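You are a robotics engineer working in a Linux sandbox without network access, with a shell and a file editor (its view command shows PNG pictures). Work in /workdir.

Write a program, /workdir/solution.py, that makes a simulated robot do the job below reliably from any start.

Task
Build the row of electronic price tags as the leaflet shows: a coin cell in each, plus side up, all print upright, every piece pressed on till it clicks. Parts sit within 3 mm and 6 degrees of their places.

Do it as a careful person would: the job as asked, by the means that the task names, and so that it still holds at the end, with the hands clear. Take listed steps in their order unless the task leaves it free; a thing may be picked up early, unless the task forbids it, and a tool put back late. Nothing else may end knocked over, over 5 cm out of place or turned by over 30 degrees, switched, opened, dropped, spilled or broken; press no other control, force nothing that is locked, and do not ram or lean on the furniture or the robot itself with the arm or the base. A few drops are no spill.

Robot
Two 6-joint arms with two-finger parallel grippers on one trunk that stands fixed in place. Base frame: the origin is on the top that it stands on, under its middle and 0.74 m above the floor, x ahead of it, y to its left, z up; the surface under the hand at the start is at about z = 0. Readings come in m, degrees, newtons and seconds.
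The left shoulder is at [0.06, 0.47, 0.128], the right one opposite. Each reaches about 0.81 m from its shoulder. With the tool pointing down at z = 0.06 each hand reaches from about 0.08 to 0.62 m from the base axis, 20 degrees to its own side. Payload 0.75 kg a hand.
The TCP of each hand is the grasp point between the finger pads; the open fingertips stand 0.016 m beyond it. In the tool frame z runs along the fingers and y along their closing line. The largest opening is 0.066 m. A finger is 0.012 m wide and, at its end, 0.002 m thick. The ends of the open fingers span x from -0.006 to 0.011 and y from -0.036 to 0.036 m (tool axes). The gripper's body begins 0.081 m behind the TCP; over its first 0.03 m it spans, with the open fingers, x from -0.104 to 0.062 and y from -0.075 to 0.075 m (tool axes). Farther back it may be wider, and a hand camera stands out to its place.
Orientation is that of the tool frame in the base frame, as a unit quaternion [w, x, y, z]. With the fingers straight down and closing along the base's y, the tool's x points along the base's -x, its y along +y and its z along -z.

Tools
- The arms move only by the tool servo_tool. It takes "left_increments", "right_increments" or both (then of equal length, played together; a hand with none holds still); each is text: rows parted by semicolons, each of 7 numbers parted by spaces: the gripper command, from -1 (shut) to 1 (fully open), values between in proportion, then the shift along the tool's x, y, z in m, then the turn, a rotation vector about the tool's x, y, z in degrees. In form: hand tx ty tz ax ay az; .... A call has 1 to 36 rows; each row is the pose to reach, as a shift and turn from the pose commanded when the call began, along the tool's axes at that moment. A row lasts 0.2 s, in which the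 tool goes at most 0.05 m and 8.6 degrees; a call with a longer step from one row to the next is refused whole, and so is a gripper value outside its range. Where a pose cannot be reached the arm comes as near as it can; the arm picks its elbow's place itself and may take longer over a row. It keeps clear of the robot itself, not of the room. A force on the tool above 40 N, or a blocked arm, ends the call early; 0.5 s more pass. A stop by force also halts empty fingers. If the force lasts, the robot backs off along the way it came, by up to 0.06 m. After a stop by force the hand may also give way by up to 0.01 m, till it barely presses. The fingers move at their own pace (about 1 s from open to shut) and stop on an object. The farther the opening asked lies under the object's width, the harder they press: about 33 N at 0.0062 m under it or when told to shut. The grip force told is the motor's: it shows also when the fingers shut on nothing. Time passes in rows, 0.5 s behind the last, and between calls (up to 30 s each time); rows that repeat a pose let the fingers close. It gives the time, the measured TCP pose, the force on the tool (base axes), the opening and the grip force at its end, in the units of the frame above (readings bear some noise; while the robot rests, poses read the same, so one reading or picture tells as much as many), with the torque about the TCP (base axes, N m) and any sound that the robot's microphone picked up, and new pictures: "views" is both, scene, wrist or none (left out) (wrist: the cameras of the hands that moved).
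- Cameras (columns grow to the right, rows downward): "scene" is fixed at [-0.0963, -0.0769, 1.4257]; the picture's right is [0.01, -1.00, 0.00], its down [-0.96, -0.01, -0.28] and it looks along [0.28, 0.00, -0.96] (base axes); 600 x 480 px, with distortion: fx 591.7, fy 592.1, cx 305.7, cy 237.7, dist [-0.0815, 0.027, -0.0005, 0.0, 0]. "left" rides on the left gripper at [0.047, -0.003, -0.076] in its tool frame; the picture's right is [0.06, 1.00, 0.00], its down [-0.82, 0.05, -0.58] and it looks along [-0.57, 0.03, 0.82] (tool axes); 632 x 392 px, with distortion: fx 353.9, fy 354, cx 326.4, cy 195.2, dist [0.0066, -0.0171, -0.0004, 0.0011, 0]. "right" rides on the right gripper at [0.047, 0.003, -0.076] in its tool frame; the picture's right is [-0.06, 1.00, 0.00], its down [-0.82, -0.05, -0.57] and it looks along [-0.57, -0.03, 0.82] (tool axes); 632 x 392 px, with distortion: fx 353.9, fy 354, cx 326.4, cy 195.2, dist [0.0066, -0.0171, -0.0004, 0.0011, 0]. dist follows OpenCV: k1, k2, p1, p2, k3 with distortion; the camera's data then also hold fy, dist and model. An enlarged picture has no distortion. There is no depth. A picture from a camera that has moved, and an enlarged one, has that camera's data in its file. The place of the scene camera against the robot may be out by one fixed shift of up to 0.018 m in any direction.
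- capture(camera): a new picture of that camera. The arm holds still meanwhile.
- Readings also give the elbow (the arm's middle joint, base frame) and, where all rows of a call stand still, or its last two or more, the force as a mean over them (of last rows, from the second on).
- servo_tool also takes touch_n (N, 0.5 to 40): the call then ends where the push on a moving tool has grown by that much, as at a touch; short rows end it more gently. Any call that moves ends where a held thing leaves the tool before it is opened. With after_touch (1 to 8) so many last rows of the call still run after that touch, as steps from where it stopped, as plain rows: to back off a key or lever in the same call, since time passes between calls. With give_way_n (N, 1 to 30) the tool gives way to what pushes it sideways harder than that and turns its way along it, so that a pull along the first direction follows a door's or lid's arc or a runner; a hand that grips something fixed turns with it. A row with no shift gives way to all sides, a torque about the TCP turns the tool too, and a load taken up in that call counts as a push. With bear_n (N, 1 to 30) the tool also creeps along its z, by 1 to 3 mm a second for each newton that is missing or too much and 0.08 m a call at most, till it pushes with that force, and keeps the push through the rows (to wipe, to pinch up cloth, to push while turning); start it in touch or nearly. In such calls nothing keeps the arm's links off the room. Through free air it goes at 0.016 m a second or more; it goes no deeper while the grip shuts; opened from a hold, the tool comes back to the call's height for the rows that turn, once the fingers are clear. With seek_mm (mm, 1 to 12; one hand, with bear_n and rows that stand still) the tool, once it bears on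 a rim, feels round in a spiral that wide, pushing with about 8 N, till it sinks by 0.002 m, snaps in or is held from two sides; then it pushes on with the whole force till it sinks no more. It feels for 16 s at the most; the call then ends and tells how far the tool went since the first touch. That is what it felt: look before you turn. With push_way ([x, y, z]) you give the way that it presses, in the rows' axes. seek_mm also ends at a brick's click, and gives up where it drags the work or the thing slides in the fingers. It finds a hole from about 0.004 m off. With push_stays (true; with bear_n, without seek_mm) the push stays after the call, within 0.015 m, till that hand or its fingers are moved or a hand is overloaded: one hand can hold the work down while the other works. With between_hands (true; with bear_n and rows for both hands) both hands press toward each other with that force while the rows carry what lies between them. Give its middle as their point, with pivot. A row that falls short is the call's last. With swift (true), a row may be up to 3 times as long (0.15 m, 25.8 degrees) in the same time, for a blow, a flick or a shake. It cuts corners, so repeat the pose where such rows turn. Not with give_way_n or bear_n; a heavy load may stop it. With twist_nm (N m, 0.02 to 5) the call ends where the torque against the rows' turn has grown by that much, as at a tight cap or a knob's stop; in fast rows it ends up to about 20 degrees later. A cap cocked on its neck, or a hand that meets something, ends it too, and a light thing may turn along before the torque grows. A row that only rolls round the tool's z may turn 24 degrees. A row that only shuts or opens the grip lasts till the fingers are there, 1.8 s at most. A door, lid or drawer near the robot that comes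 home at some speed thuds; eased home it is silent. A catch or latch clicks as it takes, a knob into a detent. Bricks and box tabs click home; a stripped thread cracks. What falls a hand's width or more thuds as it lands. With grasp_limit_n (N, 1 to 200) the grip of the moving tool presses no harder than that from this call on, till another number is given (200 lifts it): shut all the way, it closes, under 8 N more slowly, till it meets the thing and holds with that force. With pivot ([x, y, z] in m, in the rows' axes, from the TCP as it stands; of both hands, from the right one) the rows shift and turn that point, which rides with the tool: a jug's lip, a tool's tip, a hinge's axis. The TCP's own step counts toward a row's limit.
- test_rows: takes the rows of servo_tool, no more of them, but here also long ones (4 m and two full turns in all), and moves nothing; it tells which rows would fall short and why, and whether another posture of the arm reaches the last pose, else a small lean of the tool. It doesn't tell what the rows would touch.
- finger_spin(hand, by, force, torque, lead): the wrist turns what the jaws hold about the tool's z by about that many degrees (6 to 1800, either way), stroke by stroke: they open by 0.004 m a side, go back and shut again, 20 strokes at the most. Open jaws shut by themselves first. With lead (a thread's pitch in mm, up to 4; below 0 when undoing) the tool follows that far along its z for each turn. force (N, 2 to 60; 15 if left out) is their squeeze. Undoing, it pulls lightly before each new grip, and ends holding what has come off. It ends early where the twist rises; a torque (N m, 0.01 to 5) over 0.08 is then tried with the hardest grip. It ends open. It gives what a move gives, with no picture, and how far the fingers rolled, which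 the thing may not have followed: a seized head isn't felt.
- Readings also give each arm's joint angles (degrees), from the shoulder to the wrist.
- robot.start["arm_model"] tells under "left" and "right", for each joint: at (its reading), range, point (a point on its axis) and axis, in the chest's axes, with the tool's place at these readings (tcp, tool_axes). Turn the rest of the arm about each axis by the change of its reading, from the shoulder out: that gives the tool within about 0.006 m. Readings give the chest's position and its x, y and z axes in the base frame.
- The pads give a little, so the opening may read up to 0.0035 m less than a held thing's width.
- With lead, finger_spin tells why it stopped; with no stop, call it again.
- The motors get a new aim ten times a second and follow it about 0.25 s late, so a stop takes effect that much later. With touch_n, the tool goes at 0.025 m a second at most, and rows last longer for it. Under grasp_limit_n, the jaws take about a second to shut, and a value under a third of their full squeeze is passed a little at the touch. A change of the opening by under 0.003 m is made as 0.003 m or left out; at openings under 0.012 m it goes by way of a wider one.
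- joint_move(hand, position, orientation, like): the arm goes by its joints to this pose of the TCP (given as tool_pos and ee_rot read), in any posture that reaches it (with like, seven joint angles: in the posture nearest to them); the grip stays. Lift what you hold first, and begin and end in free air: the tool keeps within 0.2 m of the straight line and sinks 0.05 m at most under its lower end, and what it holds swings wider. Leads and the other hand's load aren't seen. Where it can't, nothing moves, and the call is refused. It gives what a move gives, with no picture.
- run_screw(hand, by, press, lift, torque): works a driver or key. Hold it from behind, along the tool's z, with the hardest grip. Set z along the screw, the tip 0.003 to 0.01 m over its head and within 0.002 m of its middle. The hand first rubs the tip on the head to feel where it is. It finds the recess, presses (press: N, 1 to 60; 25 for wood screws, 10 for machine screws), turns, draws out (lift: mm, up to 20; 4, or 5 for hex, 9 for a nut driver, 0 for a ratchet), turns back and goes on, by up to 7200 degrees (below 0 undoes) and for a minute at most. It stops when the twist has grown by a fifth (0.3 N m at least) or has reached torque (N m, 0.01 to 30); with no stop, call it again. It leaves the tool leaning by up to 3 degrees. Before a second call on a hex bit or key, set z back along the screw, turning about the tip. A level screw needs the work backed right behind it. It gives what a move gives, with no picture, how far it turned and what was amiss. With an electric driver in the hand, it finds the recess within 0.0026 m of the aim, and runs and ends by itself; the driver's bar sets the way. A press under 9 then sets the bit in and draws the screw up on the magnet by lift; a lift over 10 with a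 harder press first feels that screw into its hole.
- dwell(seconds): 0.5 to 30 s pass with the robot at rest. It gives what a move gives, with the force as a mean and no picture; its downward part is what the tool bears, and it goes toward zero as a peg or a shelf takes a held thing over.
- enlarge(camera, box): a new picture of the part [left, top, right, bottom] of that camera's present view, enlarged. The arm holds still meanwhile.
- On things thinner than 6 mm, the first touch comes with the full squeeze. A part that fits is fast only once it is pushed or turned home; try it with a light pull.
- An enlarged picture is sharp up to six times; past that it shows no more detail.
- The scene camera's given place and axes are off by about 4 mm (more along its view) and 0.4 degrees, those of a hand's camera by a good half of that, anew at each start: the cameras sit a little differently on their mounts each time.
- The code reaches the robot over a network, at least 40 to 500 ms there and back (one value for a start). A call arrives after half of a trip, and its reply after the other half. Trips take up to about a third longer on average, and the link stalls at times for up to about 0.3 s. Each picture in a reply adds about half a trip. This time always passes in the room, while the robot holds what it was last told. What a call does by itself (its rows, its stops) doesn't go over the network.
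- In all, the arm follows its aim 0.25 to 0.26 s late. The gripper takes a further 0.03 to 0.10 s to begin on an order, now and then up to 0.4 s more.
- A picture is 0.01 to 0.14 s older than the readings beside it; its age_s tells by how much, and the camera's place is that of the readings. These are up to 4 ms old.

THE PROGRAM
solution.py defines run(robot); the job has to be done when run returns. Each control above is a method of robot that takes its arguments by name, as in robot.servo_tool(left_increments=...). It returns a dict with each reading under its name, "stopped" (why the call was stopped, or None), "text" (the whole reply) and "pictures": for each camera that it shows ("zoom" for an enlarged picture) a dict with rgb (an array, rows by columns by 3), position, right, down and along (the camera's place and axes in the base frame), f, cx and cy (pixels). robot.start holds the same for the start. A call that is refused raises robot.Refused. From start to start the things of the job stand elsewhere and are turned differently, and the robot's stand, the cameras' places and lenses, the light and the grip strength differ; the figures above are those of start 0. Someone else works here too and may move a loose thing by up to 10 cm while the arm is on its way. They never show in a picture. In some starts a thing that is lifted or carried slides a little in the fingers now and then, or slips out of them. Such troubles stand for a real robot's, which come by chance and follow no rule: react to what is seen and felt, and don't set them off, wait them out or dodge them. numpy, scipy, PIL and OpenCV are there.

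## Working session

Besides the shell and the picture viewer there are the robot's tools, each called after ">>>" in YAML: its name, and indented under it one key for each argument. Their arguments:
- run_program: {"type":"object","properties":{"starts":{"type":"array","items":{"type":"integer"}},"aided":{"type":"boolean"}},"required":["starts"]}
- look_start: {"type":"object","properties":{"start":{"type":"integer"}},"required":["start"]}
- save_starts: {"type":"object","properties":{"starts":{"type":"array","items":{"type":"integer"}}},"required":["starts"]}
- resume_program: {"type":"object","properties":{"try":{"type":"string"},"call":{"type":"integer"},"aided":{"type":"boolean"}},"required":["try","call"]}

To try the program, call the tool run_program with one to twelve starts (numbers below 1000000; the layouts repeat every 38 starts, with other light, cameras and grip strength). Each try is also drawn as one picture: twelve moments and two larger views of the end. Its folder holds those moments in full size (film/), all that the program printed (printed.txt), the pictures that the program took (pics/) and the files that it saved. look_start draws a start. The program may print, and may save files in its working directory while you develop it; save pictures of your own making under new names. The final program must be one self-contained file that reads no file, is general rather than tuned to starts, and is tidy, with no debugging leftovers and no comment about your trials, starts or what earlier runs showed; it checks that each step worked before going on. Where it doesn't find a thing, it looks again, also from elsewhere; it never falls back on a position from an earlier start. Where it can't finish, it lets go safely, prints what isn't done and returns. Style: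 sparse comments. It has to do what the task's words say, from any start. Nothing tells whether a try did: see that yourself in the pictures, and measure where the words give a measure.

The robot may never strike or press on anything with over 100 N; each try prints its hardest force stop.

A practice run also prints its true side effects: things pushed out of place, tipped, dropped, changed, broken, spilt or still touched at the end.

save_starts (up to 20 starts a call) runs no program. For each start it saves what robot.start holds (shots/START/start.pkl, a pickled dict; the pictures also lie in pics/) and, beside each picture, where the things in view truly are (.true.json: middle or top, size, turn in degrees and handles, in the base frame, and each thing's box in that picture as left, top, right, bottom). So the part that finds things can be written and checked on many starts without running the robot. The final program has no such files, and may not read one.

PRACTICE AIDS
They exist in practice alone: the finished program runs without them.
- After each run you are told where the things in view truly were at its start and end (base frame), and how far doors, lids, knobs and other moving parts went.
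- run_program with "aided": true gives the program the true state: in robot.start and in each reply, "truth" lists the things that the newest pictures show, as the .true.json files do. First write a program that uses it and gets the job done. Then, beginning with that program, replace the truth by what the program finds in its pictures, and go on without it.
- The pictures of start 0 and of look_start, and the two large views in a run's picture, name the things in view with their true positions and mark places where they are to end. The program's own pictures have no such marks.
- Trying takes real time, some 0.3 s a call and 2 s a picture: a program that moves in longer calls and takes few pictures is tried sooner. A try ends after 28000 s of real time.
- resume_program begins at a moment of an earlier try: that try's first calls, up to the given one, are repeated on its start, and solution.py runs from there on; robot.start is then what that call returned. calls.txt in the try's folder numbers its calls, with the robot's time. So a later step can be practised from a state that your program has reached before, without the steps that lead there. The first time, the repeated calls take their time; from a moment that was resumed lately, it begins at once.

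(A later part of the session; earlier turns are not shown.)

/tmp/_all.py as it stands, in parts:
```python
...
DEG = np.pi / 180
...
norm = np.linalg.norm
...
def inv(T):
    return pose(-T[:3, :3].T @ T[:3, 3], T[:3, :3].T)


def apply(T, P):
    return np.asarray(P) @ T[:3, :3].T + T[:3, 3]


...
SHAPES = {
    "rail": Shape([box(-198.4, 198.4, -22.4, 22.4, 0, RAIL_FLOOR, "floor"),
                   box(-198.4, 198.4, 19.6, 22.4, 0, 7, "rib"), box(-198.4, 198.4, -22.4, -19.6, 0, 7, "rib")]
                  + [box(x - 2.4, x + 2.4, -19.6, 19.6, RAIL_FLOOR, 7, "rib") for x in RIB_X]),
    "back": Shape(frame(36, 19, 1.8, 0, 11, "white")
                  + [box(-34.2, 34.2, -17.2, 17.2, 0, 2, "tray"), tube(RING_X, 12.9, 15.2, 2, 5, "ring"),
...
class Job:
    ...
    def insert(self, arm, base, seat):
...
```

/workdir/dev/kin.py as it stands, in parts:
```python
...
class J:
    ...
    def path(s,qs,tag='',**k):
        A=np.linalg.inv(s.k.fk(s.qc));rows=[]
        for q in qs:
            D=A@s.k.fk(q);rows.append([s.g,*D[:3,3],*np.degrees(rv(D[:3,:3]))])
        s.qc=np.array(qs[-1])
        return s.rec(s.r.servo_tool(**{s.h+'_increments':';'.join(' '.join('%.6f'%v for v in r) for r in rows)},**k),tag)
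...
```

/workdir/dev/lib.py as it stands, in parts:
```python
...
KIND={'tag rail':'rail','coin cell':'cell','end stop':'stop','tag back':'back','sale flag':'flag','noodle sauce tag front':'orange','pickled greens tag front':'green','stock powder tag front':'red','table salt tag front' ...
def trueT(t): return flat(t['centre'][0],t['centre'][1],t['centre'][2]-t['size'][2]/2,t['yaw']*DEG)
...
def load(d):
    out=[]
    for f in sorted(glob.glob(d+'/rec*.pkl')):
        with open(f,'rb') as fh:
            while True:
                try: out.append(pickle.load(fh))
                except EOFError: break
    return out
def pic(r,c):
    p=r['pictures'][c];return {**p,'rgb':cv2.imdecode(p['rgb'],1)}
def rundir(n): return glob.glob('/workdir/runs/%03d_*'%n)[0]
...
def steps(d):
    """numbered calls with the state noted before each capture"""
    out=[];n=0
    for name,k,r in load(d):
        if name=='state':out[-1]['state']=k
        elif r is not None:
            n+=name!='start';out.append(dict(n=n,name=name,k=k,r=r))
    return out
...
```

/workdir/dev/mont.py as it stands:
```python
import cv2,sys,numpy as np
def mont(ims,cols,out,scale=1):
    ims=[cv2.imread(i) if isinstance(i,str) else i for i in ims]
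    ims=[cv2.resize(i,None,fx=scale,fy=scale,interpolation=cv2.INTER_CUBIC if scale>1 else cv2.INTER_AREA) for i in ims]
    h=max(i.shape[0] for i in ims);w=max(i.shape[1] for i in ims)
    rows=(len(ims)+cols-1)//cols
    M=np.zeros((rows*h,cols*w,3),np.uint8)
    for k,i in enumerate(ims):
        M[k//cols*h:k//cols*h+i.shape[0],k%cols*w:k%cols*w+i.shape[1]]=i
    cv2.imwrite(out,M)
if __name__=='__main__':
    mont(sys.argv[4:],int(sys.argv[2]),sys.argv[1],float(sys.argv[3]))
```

```bash
cd /workdir; cat src/h_job.py; cat dev/build.sh dev/log.py dev/rec.py dev/x3.py
```

```text
# ---------------------------------------------------------------- the job

TRAVEL = 0.05
HALF_TURN = flat(0, 0, 0, np.pi)
# Per kind: width between the pads, fingertips' height above the part's bottom, depth of its seat (mm).
HANDLING = {"back": (38, 5.5, 3), "cell": (24.5, 1.5, 3), "flag": (38, 7, 3), "stop": (38, 7, 3),
            **{colour: (38, 4, 3) for colour in FRONTS}}


def trace(*words):
    pass


def grasps(kind):
    """Tool poses in the part's frame, each with its drawback."""
    height = HANDLING[kind][1] * MM
    ahead = 6 * MM if SHAPES[kind].size[0] > 0.05 else 0
    turns, leans = ((0.5, 1.5), (0,)) if kind == "cell" else ((0, 1), (0, 10, -10, 20, -20))
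    for turn in turns:
        for lean in leans:
            G = flat(0, 0, height, turn * np.pi) @ pose((-ahead, 0, 0), ry(np.pi + lean * DEG)) @ pose(-TIP)
            yield G, abs(lean) / 25


class Job:
    def __init__(self, robot):
        self.robot, self.belief = robot, Belief()
        self.arms = [Arm(robot, hand, self.belief) for hand in ("left", "right")]
        self.room = Room([arm.link.shoulder for arm in self.arms])
        self.things, self.rail, self.active = [], None, None

    # ---- looking

    def measure(self, arm, view, thing, widen=None):
        """Fits the thing where it is expected and learns from it; None if it isn't seen there."""
        G, H = thing.seen_from(arm)
        H = H - adjoint(inv(G)) @ self.belief.rows((arm.index[12:], np.eye(6)))
        view.set_mount(arm.mount)
        to_tool, eye = inv(arm.pose), arm.mount[:3, 3]
        others = [(other.shape, to_tool @ other.pose) for other in self.things if other is not thing and (
            other is arm.held or other.near(thing.pose[:3, 3] if thing.kind != "rail" else arm.pose[:3, 3], 0.06 + 0.12 * (thing.kind == "rail")))]
        cov = 2 * self.belief.spread(H) + spread(0.7, 0.7, 0.7, 0.7 if thing.kind != "rail" else 0.2)
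        fit = Fit(view, thing.shape, G, cov if widen is None else cov + widen, others)
        if fit.quality < 0.55 or fit.count < 30:
            trace("   lost", thing.kind, round(fit.quality, 2), fit.count)
            return None
        ray = fit.middle - apply(inv(fit.T), eye)
        noise = fit.cov + spread(0.15, 0.15, 0.4, 0.15)
        noise[:3, :3] += np.outer(ray, ray) * (norm(ray) / view.f[0] / min(thing.shape.size.max(), 0.07)) ** 2
        residual = offset(G, fit.T) + fit.rest
        fit.surprise = self.belief.surprise(H, residual, noise)
        trace("   see", thing.kind, round(fit.quality, 2), fit.count, offset(G, fit.T), round(fit.surprise))
        if fit.surprise > 25:
            self.belief.loosen(thing.index, 3 * np.diag(offset(G, fit.T) ** 2) + spread(1, 0.5, 0.5, 1))
        self.belief.update(H, residual, noise)
        return fit

    def look(self, arm):
        view = arm.view()
        to_tool, fits = inv(arm.pose), {}
        if arm.held:
            self.belief.loosen(arm.held.index, spread(0.3, 0.3, 0.5, 0.2))
        eye = apply(arm.pose, arm.mount[:3, 3])
        for thing in sorted(self.things, key=lambda t: (t is not arm.held, norm(t.pose[:3, 3] - eye))):
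            P = apply(to_tool @ thing.pose, thing.shape.points[::7])
            shown = view.sees(view.project(P)) & (norm(P - arm.mount[:3, 3], axis=1) < 0.25)
            if shown.mean() > (0.1 if thing.kind == "rail" else 0.4) and not thing.covered:
                fits[thing] = self.measure(arm, view, thing)
        return fits

    # ---- moving

    def travel(self, arm, T):
        low = TRAVEL + 0.02 - arm.pose[2, 3]
        if low > 0.01:
            arm.straight(raised(arm.pose, low))
        arm.follow(self.room.route(arm, arm.link.inverse(raised(T, max(0, TRAVEL + 0.02 - T[2, 3])))))

    def rest(self, arm):
        self.travel(arm, pose(arm.link.shoulder * (1, 1, 0) + (0.22, 0, 0.12), ry(np.pi)))

    def use(self, arm):
        if self.active not in (None, arm):
            self.rest(self.active)
        self.active = arm

    # ---- planning

    def ease(self, arm, T):
        return min(self.room.ease(arm, T), self.room.ease(arm, raised(T, TRAVEL)))

    def options(self, kind, poses):
        """(score, arm, grasp, pose) for each way to hold the part at one of these poses."""
        return [(self.ease(arm, T @ G) - cost / 2, arm, G, T) for arm in self.arms for G, cost in grasps(kind) for T in poses]

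    def direct(self, thing, seats):
        count = len(seats)
        picks, puts = self.options(thing.kind, [thing.pose]), self.options(thing.kind, seats)
        return max(((picks[i // count][0] + score, arm, G, i % count) for i, (score, arm, G, _) in enumerate(puts)), key=first)

    def relay(self, thing, seats):
        """An arm, a grasp and a bare spot from which the part can be taken on to its seat."""
        picks = self.options(thing.kind, [thing.pose])
        puts = [max(group, key=first) for group in zip(*(self.options(thing.kind, [seat]) for seat in seats))]
        picks, puts = ([o for o in group if o[0] > max(group, key=first)[0] - 0.7] for group in (picks, puts))
        bare = self.room.bare.copy()
        for other in self.things:
            if other is not thing:
                corners = apply(other.pose, other.shape.corners)[:, 1::-1]
                cv2.fillConvexPoly(bare.view(np.uint8), np.int32((corners - (MAP_Y[0], MAP_X[0])) / MAP_STEP), 0)
        space = ndimage.distance_transform_edt(bare) * MAP_STEP
        reach = thing.shape.size[0] / 2 - 0.008
        outline = np.array([(-reach, 0, 0), (reach, 0, 0), (0, 0.02, 0), (0, -0.02, 0)])
        spots = []
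        for x in np.arange(0.06, 0.46, 0.02):
            for y in np.arange(-0.36, 0.37, 0.02):
                far = max(min(norm(o[1].link.shoulder[:2] - (x, y)) for o in group) for group in (picks, puts))
                for yaw in np.arange(6) * np.pi / 6 if far < 0.62 and np.hypot(x, y) > 0.12 else ():
                    i, j = ((apply(flat(x, y, 0, yaw), outline)[:, :2] - (MAP_X[0], MAP_Y[0])) / MAP_STEP).astype(int).T
                    spots.append((-max(0, 0.04 - space[i, j].min()) * 100 - max(0, far - 0.5) * 8, x, y, yaw))
        best = (-np.inf,)
        for merit, x, y, yaw in sorted(spots, reverse=True)[:150]:
            for spot in flat(x, y, 0, yaw), flat(x, y, 0, yaw + np.pi):
                if merit + max(picks, key=first)[0] + max(puts, key=first)[0] < best[0] + 0.05:
                    return best
                there = max(((score + self.ease(arm, spot @ G), arm, G) for score, arm, G, _ in picks), key=first)
                onward = max(score + self.ease(arm, spot @ G) for score, arm, G, _ in puts)
                if merit + there[0] + onward > best[0]:
                    best = (merit + there[0] + onward, there[1], there[2], spot)
        return best

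    # ---- handling

    def pick(self, arm, thing, G):
        width = HANDLING[thing.kind][0] * MM
        self.use(arm)
        arm.grip = (width + (0.012 if thing.kind == "cell" else 0.016)) / 0.033 - 1
        self.travel(arm, raised(thing.pose @ G, TRAVEL))
        for height in (0.018, 0):
            self.look(arm)
            arm.straight(raised(thing.pose @ G, height), step=0.008)
        for _ in range(5):
            self.look(arm)
            miss = offset(thing.pose, arm.pose @ inv(G))
            trace("pick miss", thing.kind, miss)
            if abs(miss[2]) < 0.9 * MM and norm(miss[:2]) < 2.2 * MM:
                break
            arm.straight(thing.pose @ G)
        arm.set_gap(0)
        trace("shut", arm.gap)
        thing.hand_over(arm, spread(1.5, 0.7, 2, 2))
        arm.held = thing
        arm.straight(raised(arm.pose, 0.035))
        self.look(arm)
        trace("held", offset(inv(G), thing.T))
        return True

    def release(self, arm, carrier):
        thing, arm.held = arm.held, None
        thing.hand_over(carrier, spread(0.7, 0.7, 1, 1))
        arm.set_gap(arm.gap + (0.006 if thing.kind == "cell" else 0.012))
        arm.straight(raised(arm.pose, 0.02), step=0.007)
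        arm.touching = False

    def put_down(self, arm, spot):
        thing = arm.held
        self.travel(arm, raised(spot @ inv(thing.T), TRAVEL))
        self.look(arm)
        arm.straight(raised(spot @ inv(thing.T), 0.008), step=0.01)
        arm.touching = True
        arm.straight(raised(spot @ inv(thing.T), -0.0015), step=0.003)
        self.release(arm, None)
        self.look(arm)

    def press(self, arm, base, forces):
        q, heard = arm.q, False
        for force in forces:
            arm.push(q, -force * base.pose[:3, 2])
            trace("push", force, arm.reply.get(arm.hand + "_mean force"), arm.reply["stopped"], [l for l in arm.reply["text"].splitlines() if l.startswith("heard")], offset(arm.link.forward(q), arm.link.forward(arm.q)))
            heard = arm.heard("snap", "click")
            if heard:
                break
        arm.push(q, -2 * EZ)
        self.belief.loosen(self.rail.index, spread(1.5, 0.2, 0.2, 0.4))
        return heard

    def insert(self, arm, base, seat):
        thing = arm.held
        depth = HANDLING[thing.kind][2] * MM

        def goal(height):
            return base.pose @ raised(seat, height) @ inv(thing.T)

        def error():
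            self.look(arm)
            return offset(base.pose @ seat, thing.pose)

        self.travel(arm, goal(0.04))
        error()
        arm.straight(goal(depth + 0.012), step=0.01)
        error()
        for attempt in range(6):
            arm.straight(goal(depth + 0.003))
            trace("hover", thing.kind, error())
            arm.touching = True
            arm.straight(goal(0), step=0.002)
            arm.push(arm.q, -4 * EZ)
            self.belief.loosen(self.rail.index, spread(0.5, 0.1, 0.1, 0.15))
            miss = error()
            trace("down", thing.kind, miss)
            if miss[2] < depth - 0.7 * MM:
                break
        clicked = self.press(arm, base, (10, 15, 20, 25, 30) if thing.kind != "cell" else (8,))
        trace("pressed", thing.kind, clicked, error())
        self.release(arm, base)
        trace("left", thing.kind, error())
        if not clicked:
            self.poke(arm, thing, base)
            trace("poked", thing.kind, error())

    def poke(self, arm, thing, base):
        G = inv(thing.pose) @ arm.pose
        top = 5 * MM if thing.kind == "back" else thing.shape.size[2]
        G[:3, 3] += (0, 0, top) - apply(G, TIP)
        arm.set_gap(0.006)
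        arm.straight(raised(thing.pose @ G, 0.004))
        arm.touching = True
        arm.straight(thing.pose @ G, step=0.002)
        clicked = self.press(arm, base, (5, 10, 15, 20, 25, 30))
        arm.straight(raised(arm.pose, 0.025), step=0.007, grip=0.6)
        arm.touching = False
        return clicked

    def fit_all(self, kinds, places):
        """Seats a loose part of these kinds at each (kind, base, seat), the easiest first."""
        seated = []
        while places:
            plans = []
            for place in places:
                kind, base, seat = place
                seats = [seat, seat @ HALF_TURN] if kind == "stop" else [seat]
                for thing in self.things:
                    if thing.kind == kind and thing.carrier is None:
                        plans.append((*self.direct(thing, [base.pose @ s for s in seats]), thing, place, seats))
            score, arm, G, which, thing, place, seats = max(plans, key=lambda p: p[0] + 0.3 * (p[1] is self.active))
            trace("PLAN", thing.kind, thing.pose[:3, 3].round(3), place[2][0, 3], arm.hand, round(score, 2))
            if score < -2:
                other = self.relay(thing, [place[1].pose @ s for s in seats])
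                trace("RELAY", round(other[0], 2), other[1].hand, other[3][:3, 3])
                if other[0] > score + 0.5:
                    self.pick(other[1], thing, other[2])
                    self.put_down(other[1], other[3])
                    continue
            self.pick(arm, thing, G)
            self.insert(arm, place[1], seats[which])
            places = [p for p in places if p is not place]
            seated.append((place[2][0, 3], thing))
        return [thing for _, thing in sorted(seated, key=first)]

    def build(self):
        def slot(x):
            return flat(x * MM, 0, RAIL_FLOOR * MM)

        backs = self.fit_all(0, [("back", self.rail, slot(x)) for x in TAG_X])
        self.fit_all(0, [("cell", back, flat(RING_X * MM, 0, CELL_SEAT * MM)) for back in backs])
        self.fit_all(0, [(kind, back, flat(0, 0, FRONT_SEAT * MM)) for kind, back in zip(FRONTS, backs)])
        self.fit_all(0, [("flag", self.rail, slot(0))])
        self.fit_all(0, [("stop", self.rail, slot(x)) for x in STOP_X])
        self.rest(self.active)
#!/bin/bash
# build.sh [extra dev files]: concatenates src into solution.py
cd /workdir; cat src/[a-z]_*.py "$@" > solution.py; python3 -m py_compile solution.py && wc -l solution.py


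KIND={'tag rail':'rail','coin cell':'cell','end stop':'stop','tag back':'back','sale flag':'flag','noodle sauce tag front':'orange','pickled greens tag front':'green','stock powder tag front':'red','table salt tag front':'black'}
def trueT(t): return flat(t['centre'][0],t['centre'][1],t['foot_top_z'][0],t['yaw']*DEG)
np.set_printoptions(suppress=True,linewidth=200)
LOG=open('log.txt','w');CALLS=[0,0,0]
def trace(*a):
    a=[np.r_[x[:3]/MM,x[3:]/DEG].round(1) if isinstance(x,np.ndarray) and x.shape==(6,) else x for x in a]
    print('%4d %4.0f p%d'%tuple(CALLS),*a,file=LOG,flush=True)


import pickle as _pk
class _Rec:
    def __init__(s,robot):
        s._r=robot;s.start=robot.start;s.Refused=robot.Refused;s._n=0;s._f=None;s._put('start',{},robot.start)
    def _put(s,name,k,r):
        r=dict(r);CALLS[0]+=name!='start';CALLS[1]=r.get('time_s',CALLS[1])
        if r.get('pictures'):
            CALLS[2]+=name!='start'
            r['pictures']={c:{**p,'rgb':cv2.imencode('.jpg',p['rgb'],[cv2.IMWRITE_JPEG_QUALITY,97,cv2.IMWRITE_JPEG_SAMPLING_FACTOR,cv2.IMWRITE_JPEG_SAMPLING_FACTOR_444])[1]} for c,p in r['pictures'].items()}
        s.note(name,k,r)
        odd=[l for l in r.get('text','').splitlines() if not l.startswith(('left_','right_','chest','time','left joints','right joints','truth','stops so far'))]
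        if name not in('start','capture') and(odd or r.get('stopped')):trace('!!',name,r.get('stopped'),' / '.join(odd)[:400])
    def note(s,name,k,r=None):
        if s._f is None or s._f.tell()>30e6:
            s._f=open('rec%02d.pkl'%s._n,'wb');s._n+=1
        _pk.dump((name,k,r),s._f);s._f.flush()
    def __getattr__(s,name):
        def f(**k):
            r=getattr(s._r,name)(**k);s._put(name,k,r);return r
        return f
_view=Arm.view
def _v(a):
    v=_view(a);NOTE('state',dict(hand=a.hand,pose=a.pose,mount=a.mount,gap=a.gap,things=[(m.kind,m.pose,m.carrier is a,m.covered,id(m)) for m in a.belief.members if isinstance(m,Thing)]));return v
Arm.view=_v
_run=run
def run(robot):
    global NOTE
    r=_Rec(robot);NOTE=r.note
    _run(r)
def run(robot):
    j=Job(robot)
    j.things=[Thing(j.belief,KIND[t['name']],trueT(t),spread(.5,.3,.3+t['tilt'],.4)) for t in robot.start['truth'] if t['name'] in KIND]
    j.rail=[t for t in j.things if t.kind=='rail'][0]
    if yaw_of(j.rail.T)>0:j.rail.T=j.rail.T@HALF_TURN
    j.room.front[:]=.5;j.room.bare[:]=True;j.room.bare[MAP_X>j.rail.T[0,3]-.06]=False
    c=np.array([t.T[:3,3] for t in j.things if t.kind=='cell']);j.room.bare[np.ix_(abs(MAP_X-c[:,0].mean())<.035,abs(MAP_Y-c[:,1].mean())<.11)]=False
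    for a in j.arms:
        T=pose([.28,a.side*.47,.25],ry(np.pi));q=Rotation.from_matrix(T[:3,:3]).as_quat()
        a.note(robot.joint_move(hand=a.hand,position=list(T[:3,3]),orientation=[q[3],*q[:3]]));a.aim=a.link.inverse(T)
    j.build()
```

```bash
cd /workdir; cat dev/lib.py dev/pv.py; cat dev/e4.py; cat dev/x4.py; ls shots/0 shots/0/pics runs/009_start0 | head -60
```

```text
import glob,pickle,sys,time,os
_src=''.join(open(f).read() for f in sorted(glob.glob('/workdir/src/[a-y]_*.py')))
open('/tmp/_all.py','w').write(_src)
exec(compile(_src,'/tmp/_all.py','exec'))
from mont import mont
np.set_printoptions(suppress=True,precision=2,linewidth=200)
def qR(q): return Rotation.from_quat([q[1],q[2],q[3],q[0]]).as_matrix()
def toolT(r,h): return pose(r[h+'_tool_pos'],qR(r[h+'_ee_rot']))
def camT(p): return pose(p['position'],Rotation.from_matrix(np.c_[p['right'],p['down'],p['along']]).as_matrix())
KIND={'tag rail':'rail','coin cell':'cell','end stop':'stop','tag back':'back','sale flag':'flag','noodle sauce tag front':'orange','pickled greens tag front':'green','stock powder tag front':'red','table salt tag front':'black','cell stand':'stand'}
def trueT(t): return flat(t['centre'][0],t['centre'][1],t['centre'][2]-t['size'][2]/2,t['yaw']*DEG)
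def overlay(view,fits,S=2):
    im=cv2.resize(view.rgb[...,::-1].clip(0,255).astype('u1'),None,fx=S,fy=S,interpolation=cv2.INTER_CUBIC)
    for f in fits:
        if not hasattr(f,'edges'):continue
        for uv,ok in zip(f.edges.uv,f.edges.found):
            cv2.circle(im,tuple(int(v) for v in ((uv+.5)*S-.5)*8),6,(0,255,0) if ok else (0,0,255),-1,cv2.LINE_AA,3)
    return im
def show(x): return np.r_[x[:3]/MM,x[3:]/DEG]
def load(d):
    out=[]
    for f in sorted(glob.glob(d+'/rec*.pkl')):
        with open(f,'rb') as fh:
            while True:
                try: out.append(pickle.load(fh))
                except EOFError: break
    return out
def pic(r,c):
    p=r['pictures'][c];return {**p,'rgb':cv2.imdecode(p['rgb'],1)}
def rundir(n): return glob.glob('/workdir/runs/%03d_*'%n)[0]
def views(d):
    out=[]
    for n,k,r in load(d):
        if r and n!='start':
            for h in('left','right'):
                if h in r.get('pictures',{}):
                    p=pic(r,h);Tt=toolT(r,h);v=View(p,inv(Tt)@camT(p),r[h+'_finger_gap']);v.T=Tt;v.hand=h;v.r=r;out.append(v)
    return out
def aims(d,h):
    L=load(d);k=Linkage(L[0][2],h);cur=toolT(L[0][2],h);q0=k.inverse(cur)
    for n,kw,r in L:
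        if n=='joint_move' and kw['hand']==h: cur=pose(kw['position'],qR(kw['orientation']));q0=k.inverse(toolT(r,h))
        if n=='servo_tool' and h+'_increments' in kw:
            rows=np.array([[float(x) for x in row.split()] for row in kw[h+'_increments'].split(';')])
            a0=k.inverse(cur);cur=cur@twist(rows[-1,1:]*np.repeat([1,DEG],3));q=k.inverse(toolT(r,h))
            yield dict(a0=a0,a=k.inverse(cur),q0=q0,q=q,rows=rows,kw=kw,r=r)
            q0=q
            if r['stopped']:cur=toolT(r,h)
def steps(d):
    """numbered calls with the state noted before each capture"""
    out=[];n=0
    for name,k,r in load(d):
        if name=='state':out[-1]['state']=k
        elif r is not None:
            n+=name!='start';out.append(dict(n=n,name=name,k=k,r=r))
    return out
def draw(s,edges=True,S=1):
    st=s['state'];v=View(pic(s['r'],st['hand']),st['mount'],st['gap'])
    im=cv2.resize(v.rgb[...,::-1].astype('u1'),None,fx=S,fy=S,interpolation=cv2.INTER_CUBIC)
    for kind,T,held,cov,_ in st['things'] if edges else():
        G=inv(st['pose'])@T;e=visible_edges(v,SHAPES[kind],G)
        for uv in v.project(apply(G,e[0]))[::2]:cv2.circle(im,tuple(int(x) for x in ((uv+.5)*S-.5)*8),5,(255,0,255) if held else (255,255,0),-1,cv2.LINE_AA,3)
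    cv2.putText(im,str(s['n']),(5,im.shape[0]-8),0,.7,(255,255,255),2);return im
from lib import *
d=rundir(int(sys.argv[1])) if sys.argv[1].isdigit() else sys.argv[1];S={s['n']:s for s in steps(d)}
ims=[]
for a in sys.argv[2:]:
    n=int(a.rstrip('r'))
    while 'state' not in S[n]:n+=1
    ims.append(draw(S[n],not a.endswith('r')))
mont(ims,2 if len(ims)<=4 else 3,'/workdir/dev/m.png',1 if len(ims)<=4 else .8)
def readT(r,h):
    q=r[h+'_ee_rot'];return pose(r[h+'_tool_pos'],Rotation.from_quat([*q[1:],q[0]]).as_matrix())
class A0:
    def __init__(s,robot,h):
        s.r,s.h=robot,h;s.k=Linkage(robot.start,h);s.q=s.k.inverse(readT(robot.start,h));s.g=1
    def rows(s,q1):
        k=s.k;A,B=k.forward(s.q),k.forward(q1)
        cyl=lambda T:np.array([np.arctan2(*(T[:3,3]-k.shoulder)[1::-1]),norm((T[:3,3]-k.shoulder)[:2]),T[2,3]])
        a,b=cyl(A),cyl(B);n=int(max(norm(A[:3,3]-B[:3,3])/.03,np.abs(q1-s.q).sum()/(8*DEG)))+1
        out=[]
        for i in range(1,n+1):
            T=k.forward(s.q+(q1-s.q)*i/n);c=a+(b-a)*i/n
            T[:3,3]=[k.shoulder[0]+c[1]*np.cos(c[0]),k.shoulder[1]+c[1]*np.sin(c[0]),c[2]];out.append(T)
        return out
    def go(s,T,**kw):
        q1=s.k.inverse(T);Ts=s.rows(q1);cur=s.k.forward(s.q)
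        for i in range(0,len(Ts),36):
            ch=Ts[i:i+36];rows=[]
            for T in ch:
                o=offset(cur,T);rows.append(' '.join('%.6f'%v for v in [s.g,*o[:3],*(o[3:]/DEG)]))
            r=s.r.servo_tool(**{s.h+'_increments':';'.join(rows)},**(kw if i+36>=len(Ts) else {}));cur=ch[-1]
        s.q=q1
        e=offset(T,readT(r,s.h))
        if norm(e[:3])>.015 or r['stopped']:print(s.h,'off',(e[:3]/MM).round(),(e[3:]/DEG).round(),(q1/DEG).round(),r['text'][:200])
        return r
def run(robot):
    for h,sg in(('left',-1),('right',1)):
        a=A0(robot,h)
        T=a.k.forward(a.q);T[2,3]=max(T[2,3],.27);a.go(T)
    arms={}
    for h,sg in(('left',-1),('right',1)):
        a=arms[h]=A0(robot,h)
        T=pose([.3,-sg*.47,.26],ry(np.pi));q=Rotation.from_matrix(T[:3,:3]).as_quat()
        robot.joint_move(hand=h,position=list(T[:3,3]),orientation=[q[3],*q[:3]]);a.q=a.k.inverse(T)
    for h,sg in(('left',-1),('right',1)):
        a=arms[h]
        for az,r in((0,.33),(30,.33),(58,.33),(80,.27),(50,.5),(20,.48)):
            R=rz(sg*az*DEG)@ry(150*DEG)@rz(sg*168*DEG)
            a.go(pose(a.k.shoulder*[1,1,0]+rz(sg*az*DEG)@[r,0,.30],R),views='wrist')
        a.go(pose([.28,-sg*.45,.25],rz(-sg*90*DEG)@ry(np.pi)))
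        tr=robot.start['truth']
        rail=[t for t in tr if t['name']=='tag rail']
        if rail and rail[0]['centre'][0]>.2:
            c=rail[0]['centre'];yaw=(rail[0]['yaw']%180-180)*DEG
            for d,z in((.185,.12),(.135,.07),(.135,.04),(.057,.04)):
                p=apply(flat(c[0],c[1],0,yaw),[sg*d,0,z]);T=pose(p,rz(yaw+(0 if sg<0 else np.pi))@ry(np.pi));q=a.k.inverse(T)
                if np.all((q>a.k.LOW)&(q<a.k.HIGH)) and p[0]<.42:a.go(T,views='wrist')
            T=a.k.forward(a.q);T[2,3]=max(T[2,3],.09);a.go(T)
        a.go(pose([.28,-sg*.45,.25],rz(-sg*90*DEG)@ry(np.pi)))
def run(robot):
    j=Job(robot);j.room.front[:]=.55
    things=[Thing(j.belief,KIND[t['name']],trueT(t),spread(.5,.3,.3+t['tilt'],.4)) for t in robot.start['truth'] if t['name'] in KIND];j.things=things
    for a in j.arms:
        T=pose([.28,a.side*.47,.25],ry(np.pi));q=Rotation.from_matrix(T[:3,:3]).as_quat()
        a.note(robot.joint_move(hand=a.hand,position=list(T[:3,3]),orientation=[q[3],*q[:3]]));a.aim=a.link.inverse(T)
    def near(k,x,y):return min([t for t in things if t.kind==k],key=lambda t:norm(t.T[:2,3]-(x,y)))
    L,R=j.arms;rail=near('rail',0,0)
    def zoom(a,t,p,size):
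        v=View(robot.start['pictures'][a.hand],a.mount,a.gap);P=apply(inv(a.pose)@t.pose,p);uv=v.project(P);w=max(53,354*size/norm(P-a.mount[:3,3]));h=w*392/632
        c=np.clip(uv,(w,h),(632-w,392-h))
        r=robot.enlarge(camera=a.hand,box=[int(c[0]-w),int(c[1]-h),int(c[0]+w),int(c[1]+h)])
        NOTE('state',dict(hand=a.hand,pose=a.pose,mount=a.mount,gap=a.gap,read=a.link.forward(a.q),things=[(t.kind,t.pose,False,False,id(t))],p=p))
    for a,t,p,size in((L,near('back',.274,.255),(0,0,.005),.065),(L,rail,(-.165,0,.004),.07),(L,near('cell',.26,.08),(0,0,0),.04),(R,rail,(.165,0,.004),.07),(R,near('green',0,0),(0,0,.005),.065),(R,near('flag',0,0),(0,0,.008),.05),(R,near('stop',.28,-.13),(0,0,.008),.05)):
        j.use(a);n=0
        for k,(az,back,z,lean) in enumerate(((0,-.02,.06,0),(90,.06,.06,0),(180,.17,.045,10),(270,.19,.05,12),(45,.19,.05,12),(225,.04,.06,0),(135,.1,.05,0),(90,.19,.05,12))):
            T=t.pose@pose(p)@flat(0,0,0,az*DEG)@pose((-back,0,0),ry(np.pi-lean*DEG));T[2,3]=z
            if j.room.ease(a,T)<-2.5:continue
            j.travel(a,T);a.straight(T)
            if n<2:j.look(a)
            zoom(a,t,p,size);n+=1
        trace(t.kind,n)
    j.rest(R)
    for T in(pose([.3,.15,.2],ry(np.pi/2)),pose([.3,.15,.2],ry(np.pi/2)@rz(np.pi/2))):
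        T[:3,:3]=rz(-60*DEG)@T[:3,:3];T[:3,3]=(.36,-.05,.25);q=Rotation.from_matrix(T[:3,:3]).as_quat()
        L.note(robot.joint_move(hand='left',position=list(T[:3,3]),orientation=[q[3],*q[:3]]))
        robot.enlarge(camera='scene',box=[140,100,340,260])
runs/009_start0:
calls.txt
film.png
printed.txt
rec00.pkl
solution.py

shots/0:
pics
start.pkl

shots/0/pics:
000_left.json
000_left.png
000_left.true.json
000_right.json
000_right.png
000_right.true.json
000_scene.json
000_scene.png
000_scene.true.json
```

View /workdir/start0/pics/000_scene.png

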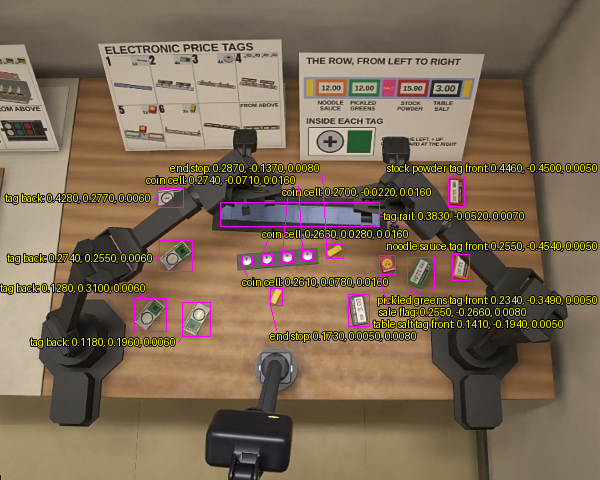

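```bash
cd /workdir/dev; cat mont.py; cat > /tmp/a.py <<'E'
import sys;sys.path.insert(0,'/workdir/dev')
from lib import *
ims=[]
for s in range(38):
    st=pickle.load(open(f'/workdir/shots/{s}/start.pkl','rb'));p=st['pictures']['scene']
    if s%3==1: ims.append(p['rgb'][...,::-1].copy())
    if s<38: print(s,np.round(p['position'],2),np.round(p['along'],2),round(p['f']),p['rgb'].shape[:2],end=' | ' if s%2==0 else '\n')
mont(ims[:12],4,'/workdir/dev/m.png',.8)
E
python3 /tmp/a.py
```

```text
import cv2,sys,numpy as np
def mont(ims,cols,out,scale=1):
    ims=[cv2.imread(i) if isinstance(i,str) else i for i in ims]
    ims=[cv2.resize(i,None,fx=scale,fy=scale,interpolation=cv2.INTER_CUBIC if scale>1 else cv2.INTER_AREA) for i in ims]
    h=max(i.shape[0] for i in ims);w=max(i.shape[1] for i in ims)
    rows=(len(ims)+cols-1)//cols
    M=np.zeros((rows*h,cols*w,3),np.uint8)
    for k,i in enumerate(ims):
        M[k//cols*h:k//cols*h+i.shape[0],k%cols*w:k%cols*w+i.shape[1]]=i
    cv2.imwrite(out,M)
if __name__=='__main__':
    mont(sys.argv[4:],int(sys.argv[2]),sys.argv[1],float(sys.argv[3]))
0 [-0.1  -0.08  1.43] [ 0.28  0.   -0.96] 592 (480, 600) | 1 [-0.09 -0.03  1.12] [ 0.28  0.04 -0.96] 472 (480, 600)
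2 [-0.62  0.91  0.47] [ 0.68 -0.68 -0.26] 592 (480, 600) | 3 [-0.59  1.02  0.57] [ 0.63 -0.7  -0.33] 592 (480, 600)
4 [ 0.03 -0.18  1.1 ] [ 0.25  0.12 -0.96] 444 (480, 600) | 5 [-0.07  0.    1.16] [ 0.19 -0.01 -0.98] 441 (480, 600)
6 [-0.07  0.23  1.12] [ 0.33 -0.19 -0.93] 490 (480, 600) | 7 [-0.67  0.88  0.41] [ 0.74 -0.64 -0.2 ] 592 (480, 600)
8 [-0.45  0.71  0.47] [ 0.68 -0.63 -0.38] 476 (480, 600) | 9 [-0.71  0.96  0.49] [ 0.73 -0.64 -0.24] 592 (480, 600)
10 [-0.71  0.9   0.47] [ 0.73 -0.64 -0.24] 592 (480, 600) | 11 [-0.65  0.78  0.55] [ 0.73 -0.61 -0.3 ] 592 (480, 600)
12 [-0.64  0.87  0.72] [ 0.61 -0.65 -0.45] 592 (480, 600) | 13 [-0.02 -0.12  1.12] [ 0.26  0.   -0.96] 468 (480, 600)
14 [-0.4   0.64  0.51] [ 0.71 -0.58 -0.4 ] 471 (480, 600) | 15 [-0.32  0.61  1.21] [ 0.39 -0.49 -0.78] 592 (480, 600)
16 [ 0.04 -0.08  1.09] [ 0.24  0.03 -0.97] 432 (480, 600) | 17 [-0.05 -0.17  1.09] [ 0.34  0.12 -0.93] 543 (480, 600)
18 [-0.63  0.91  0.59] [ 0.69 -0.62 -0.36] 592 (480, 600) | 19 [-0.04 -0.25  1.42] [ 0.3   0.12 -0.95] 592 (480, 600)
20 [-1.34  1.53  0.56] [ 0.71 -0.68 -0.2 ] 592 (480, 600) | 21 [-0.01 -0.05  1.1 ] [ 0.25 -0.01 -0.97] 452 (480, 600)
22 [-0.18 -0.2   1.39] [ 0.37  0.08 -0.92] 592 (480, 600) | 23 [-0.11 -0.17  1.48] [ 0.26  0.02 -0.97] 592 (480, 600)
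24 [-0.23  0.73  0.55] [ 0.52 -0.72 -0.47] 455 (480, 600) | 25 [-0.22  1.65  0.65] [ 0.27 -0.91 -0.32] 592 (480, 600)
26 [-0.5   1.07  0.53] [ 0.57 -0.77 -0.3 ] 592 (480, 600) | 27 [-0.2  -0.13  1.4 ] [ 0.36  0.05 -0.93] 592 (480, 600)
28 [-0.28  0.71  0.49] [ 0.59 -0.72 -0.36] 508 (480, 600) | 29 [-0.41  0.54  0.51] [ 0.75 -0.52 -0.41] 530 (480, 600)
30 [-0.03  0.31  1.4 ] [ 0.28 -0.27 -0.92] 592 (480, 600) | 31 [-0.01 -0.07  1.14] [ 0.27  0.01 -0.96] 466 (480, 600)
32 [-0.07  0.21  1.13] [ 0.38 -0.16 -0.91] 508 (480, 600) | 33 [-0.34  0.63  0.55] [ 0.63 -0.63 -0.47] 478 (480, 600)
34 [-0.36  0.71  0.55] [ 0.61 -0.66 -0.44] 488 (480, 600) | 35 [-0.18  1.16  0.55] [ 0.34 -0.87 -0.35] 592 (480, 600)
36 [-0.2  -0.34  1.41] [ 0.38  0.18 -0.91] 592 (480, 600) | 37 [-0.05  1.28  0.61] [ 0.28 -0.87 -0.4 ] 592 (480, 600)
```

View /workdir/dev/m.png

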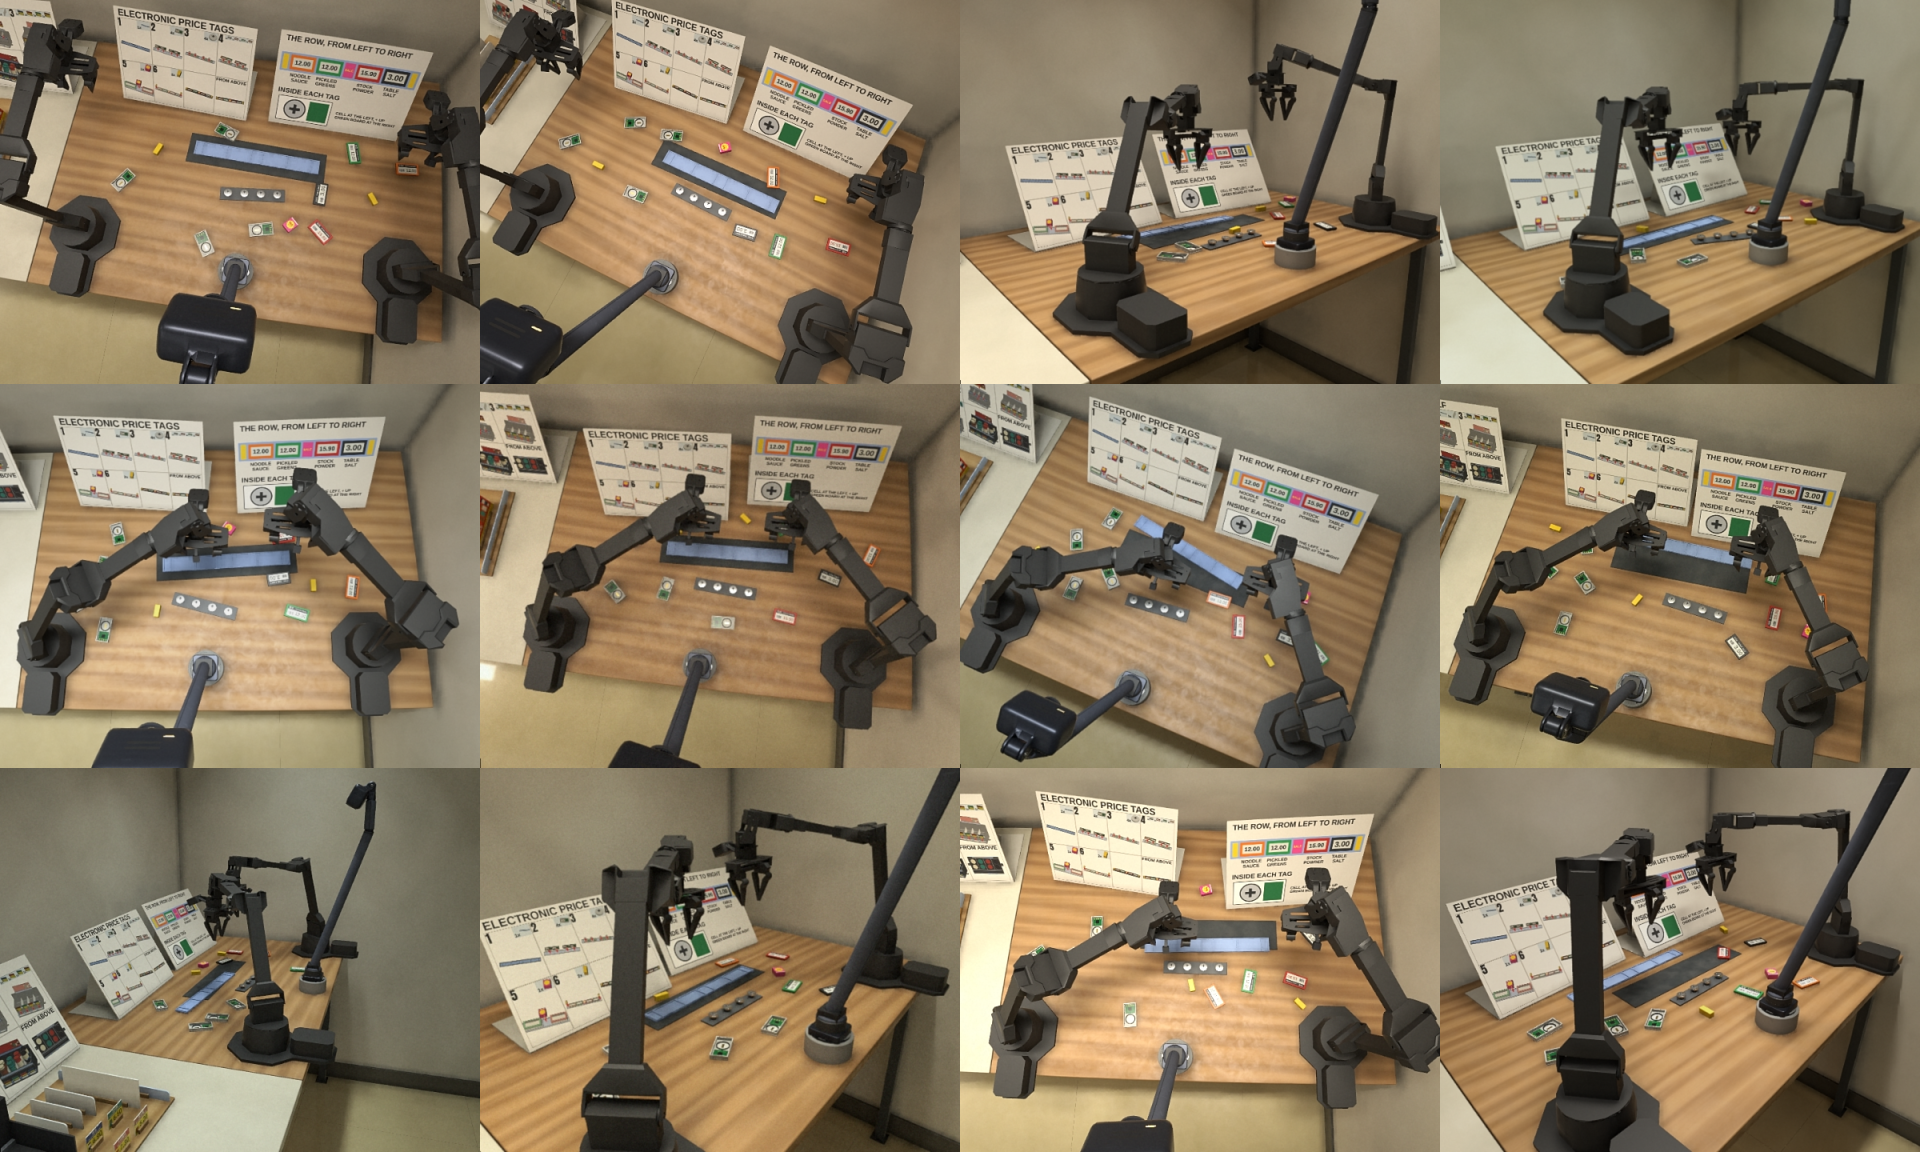

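```bash
cd /workdir/dev; cat > /tmp/a.py <<'E'
import sys;sys.path.insert(0,'/workdir/dev')
from lib import *
import json
def truth(s):
    out={}
    for f in glob.glob(f'/workdir/shots/{s}/pics/*.true.json'):
        d=json.load(open(f));d=d if isinstance(d,list) else d.get('things',d)
        for t in d: out[(t['name'],tuple(t['centre']))]=t
    return list(out.values())
print(truth(0)[0]); print(sorted({t['name'] for s in range(38) for t in truth(s)}))
cl=[];dy=[]
for s in range(38):
    tr=[t for t in truth(s) if t['name'] in KIND]
    c=sorted([t for t in tr if t['name']=='coin cell'],key=lambda t:-t['centre'][1])
    if len(c)==4:
        d=np.array(c[3]['centre'])-c[0]['centre'];a=np.arctan2(d[1],d[0])/DEG
        dy.append([round(t['yaw']-a) for t in c]+[round(a)])
    for t in tr:
        k=KIND[t['name']]
        if k in('cell','rail','stand'):continue
        P=apply(trueT(t),[(x,y,0) for x in(-.006,.006) for y in(-.019,.019)])
        m=min((norm(np.maximum(np.abs(apply(inv(trueT(o)),P))[:,:2]-SHAPES[KIND[o['name']]].size[:2]/2,0),axis=1).min(),KIND[o['name']]) for o in tr if o is not t)
        cl.append((round(m[0]*1000),s,k,m[1]))
print(sorted(cl)[:20]);print(dy[:14])
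E
python3 /tmp/a.py
```

```text
{'name': 'tag rail', 'centre': [0.383, -0.052, 0.007], 'size': [0.398, 0.045, 0.007], 'yaw': -92.0, 'tilt': 0, 'foot_top_z': [0.003, 0.01], 'box': [-6, 25, 437, 126]}
['cell stand', 'coin cell', 'end stop', 'noodle sauce tag front', 'pickled greens tag front', 'price tag chart', 'price tag leaflet', 'rubber mat', 'sale flag', 'stock powder tag front', 'table salt tag front', 'tag back', 'tag rail']
[(14, 27, 'stop', 'rail'), (15, 36, 'stop', 'rail'), (16, 36, 'stop', 'rail'), (17, 20, 'stop', 'stand'), (17, 31, 'stop', 'stand'), (19, 35, 'orange', 'rail'), (20, 9, 'stop', 'rail'), (20, 9, 'stop', 'rail'), (20, 18, 'stop', 'back'), (22, 10, 'stop', 'rail'), (22, 14, 'back', 'rail'), (23, 16, 'stop', 'rail'), (23, 21, 'stop', 'rail'), (23, 25, 'back', 'back'), (23, 37, 'flag', 'rail'), (24, 13, 'black', 'rail'), (24, 18, 'back', 'rail'), (25, 25, 'stop', 'red'), (26, 23, 'stop', 'rail'), (28, 1, 'back', 'rail')]
[[0, 0, 0, 0, -85], [0, 0, 0, 0, -85], [0, 0, 0, 0, -94], [0, 0, 0, 0, -89], [0, 0, 0, 0, -92], [0, 0, 0, 0, -85], [1, 1, 1, 1, -92], [0, 0, 0, 0, -90], [0, 0, 0, 0, -90], [0, 0, 0, 0, -82], [0, 0, 0, 0, -114], [0, 0, 0, 0, -93], [0, 0, 0, 0, -95], [0, 0, 0, 0, -104]]
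```

```bash
cd /workdir/dev; cat > /tmp/b.py <<'E'
import sys;sys.path.insert(0,'/workdir/dev')
from lib import *
S=[s for s in steps(rundir(13)) if s['name']=='enlarge' and 'state' in s]
ims=[pic(s['r'],'zoom')['rgb'][...,::-1] for s in S if s['state']['things'][0][0] in('cell','flag','green')]
print(len(ims))
mont(ims[:6]+ims[-9:-6]+ims[-3:],4,'/workdir/dev/m.png',.62)
E
python3 /tmp/b.py
```

```text
18
```

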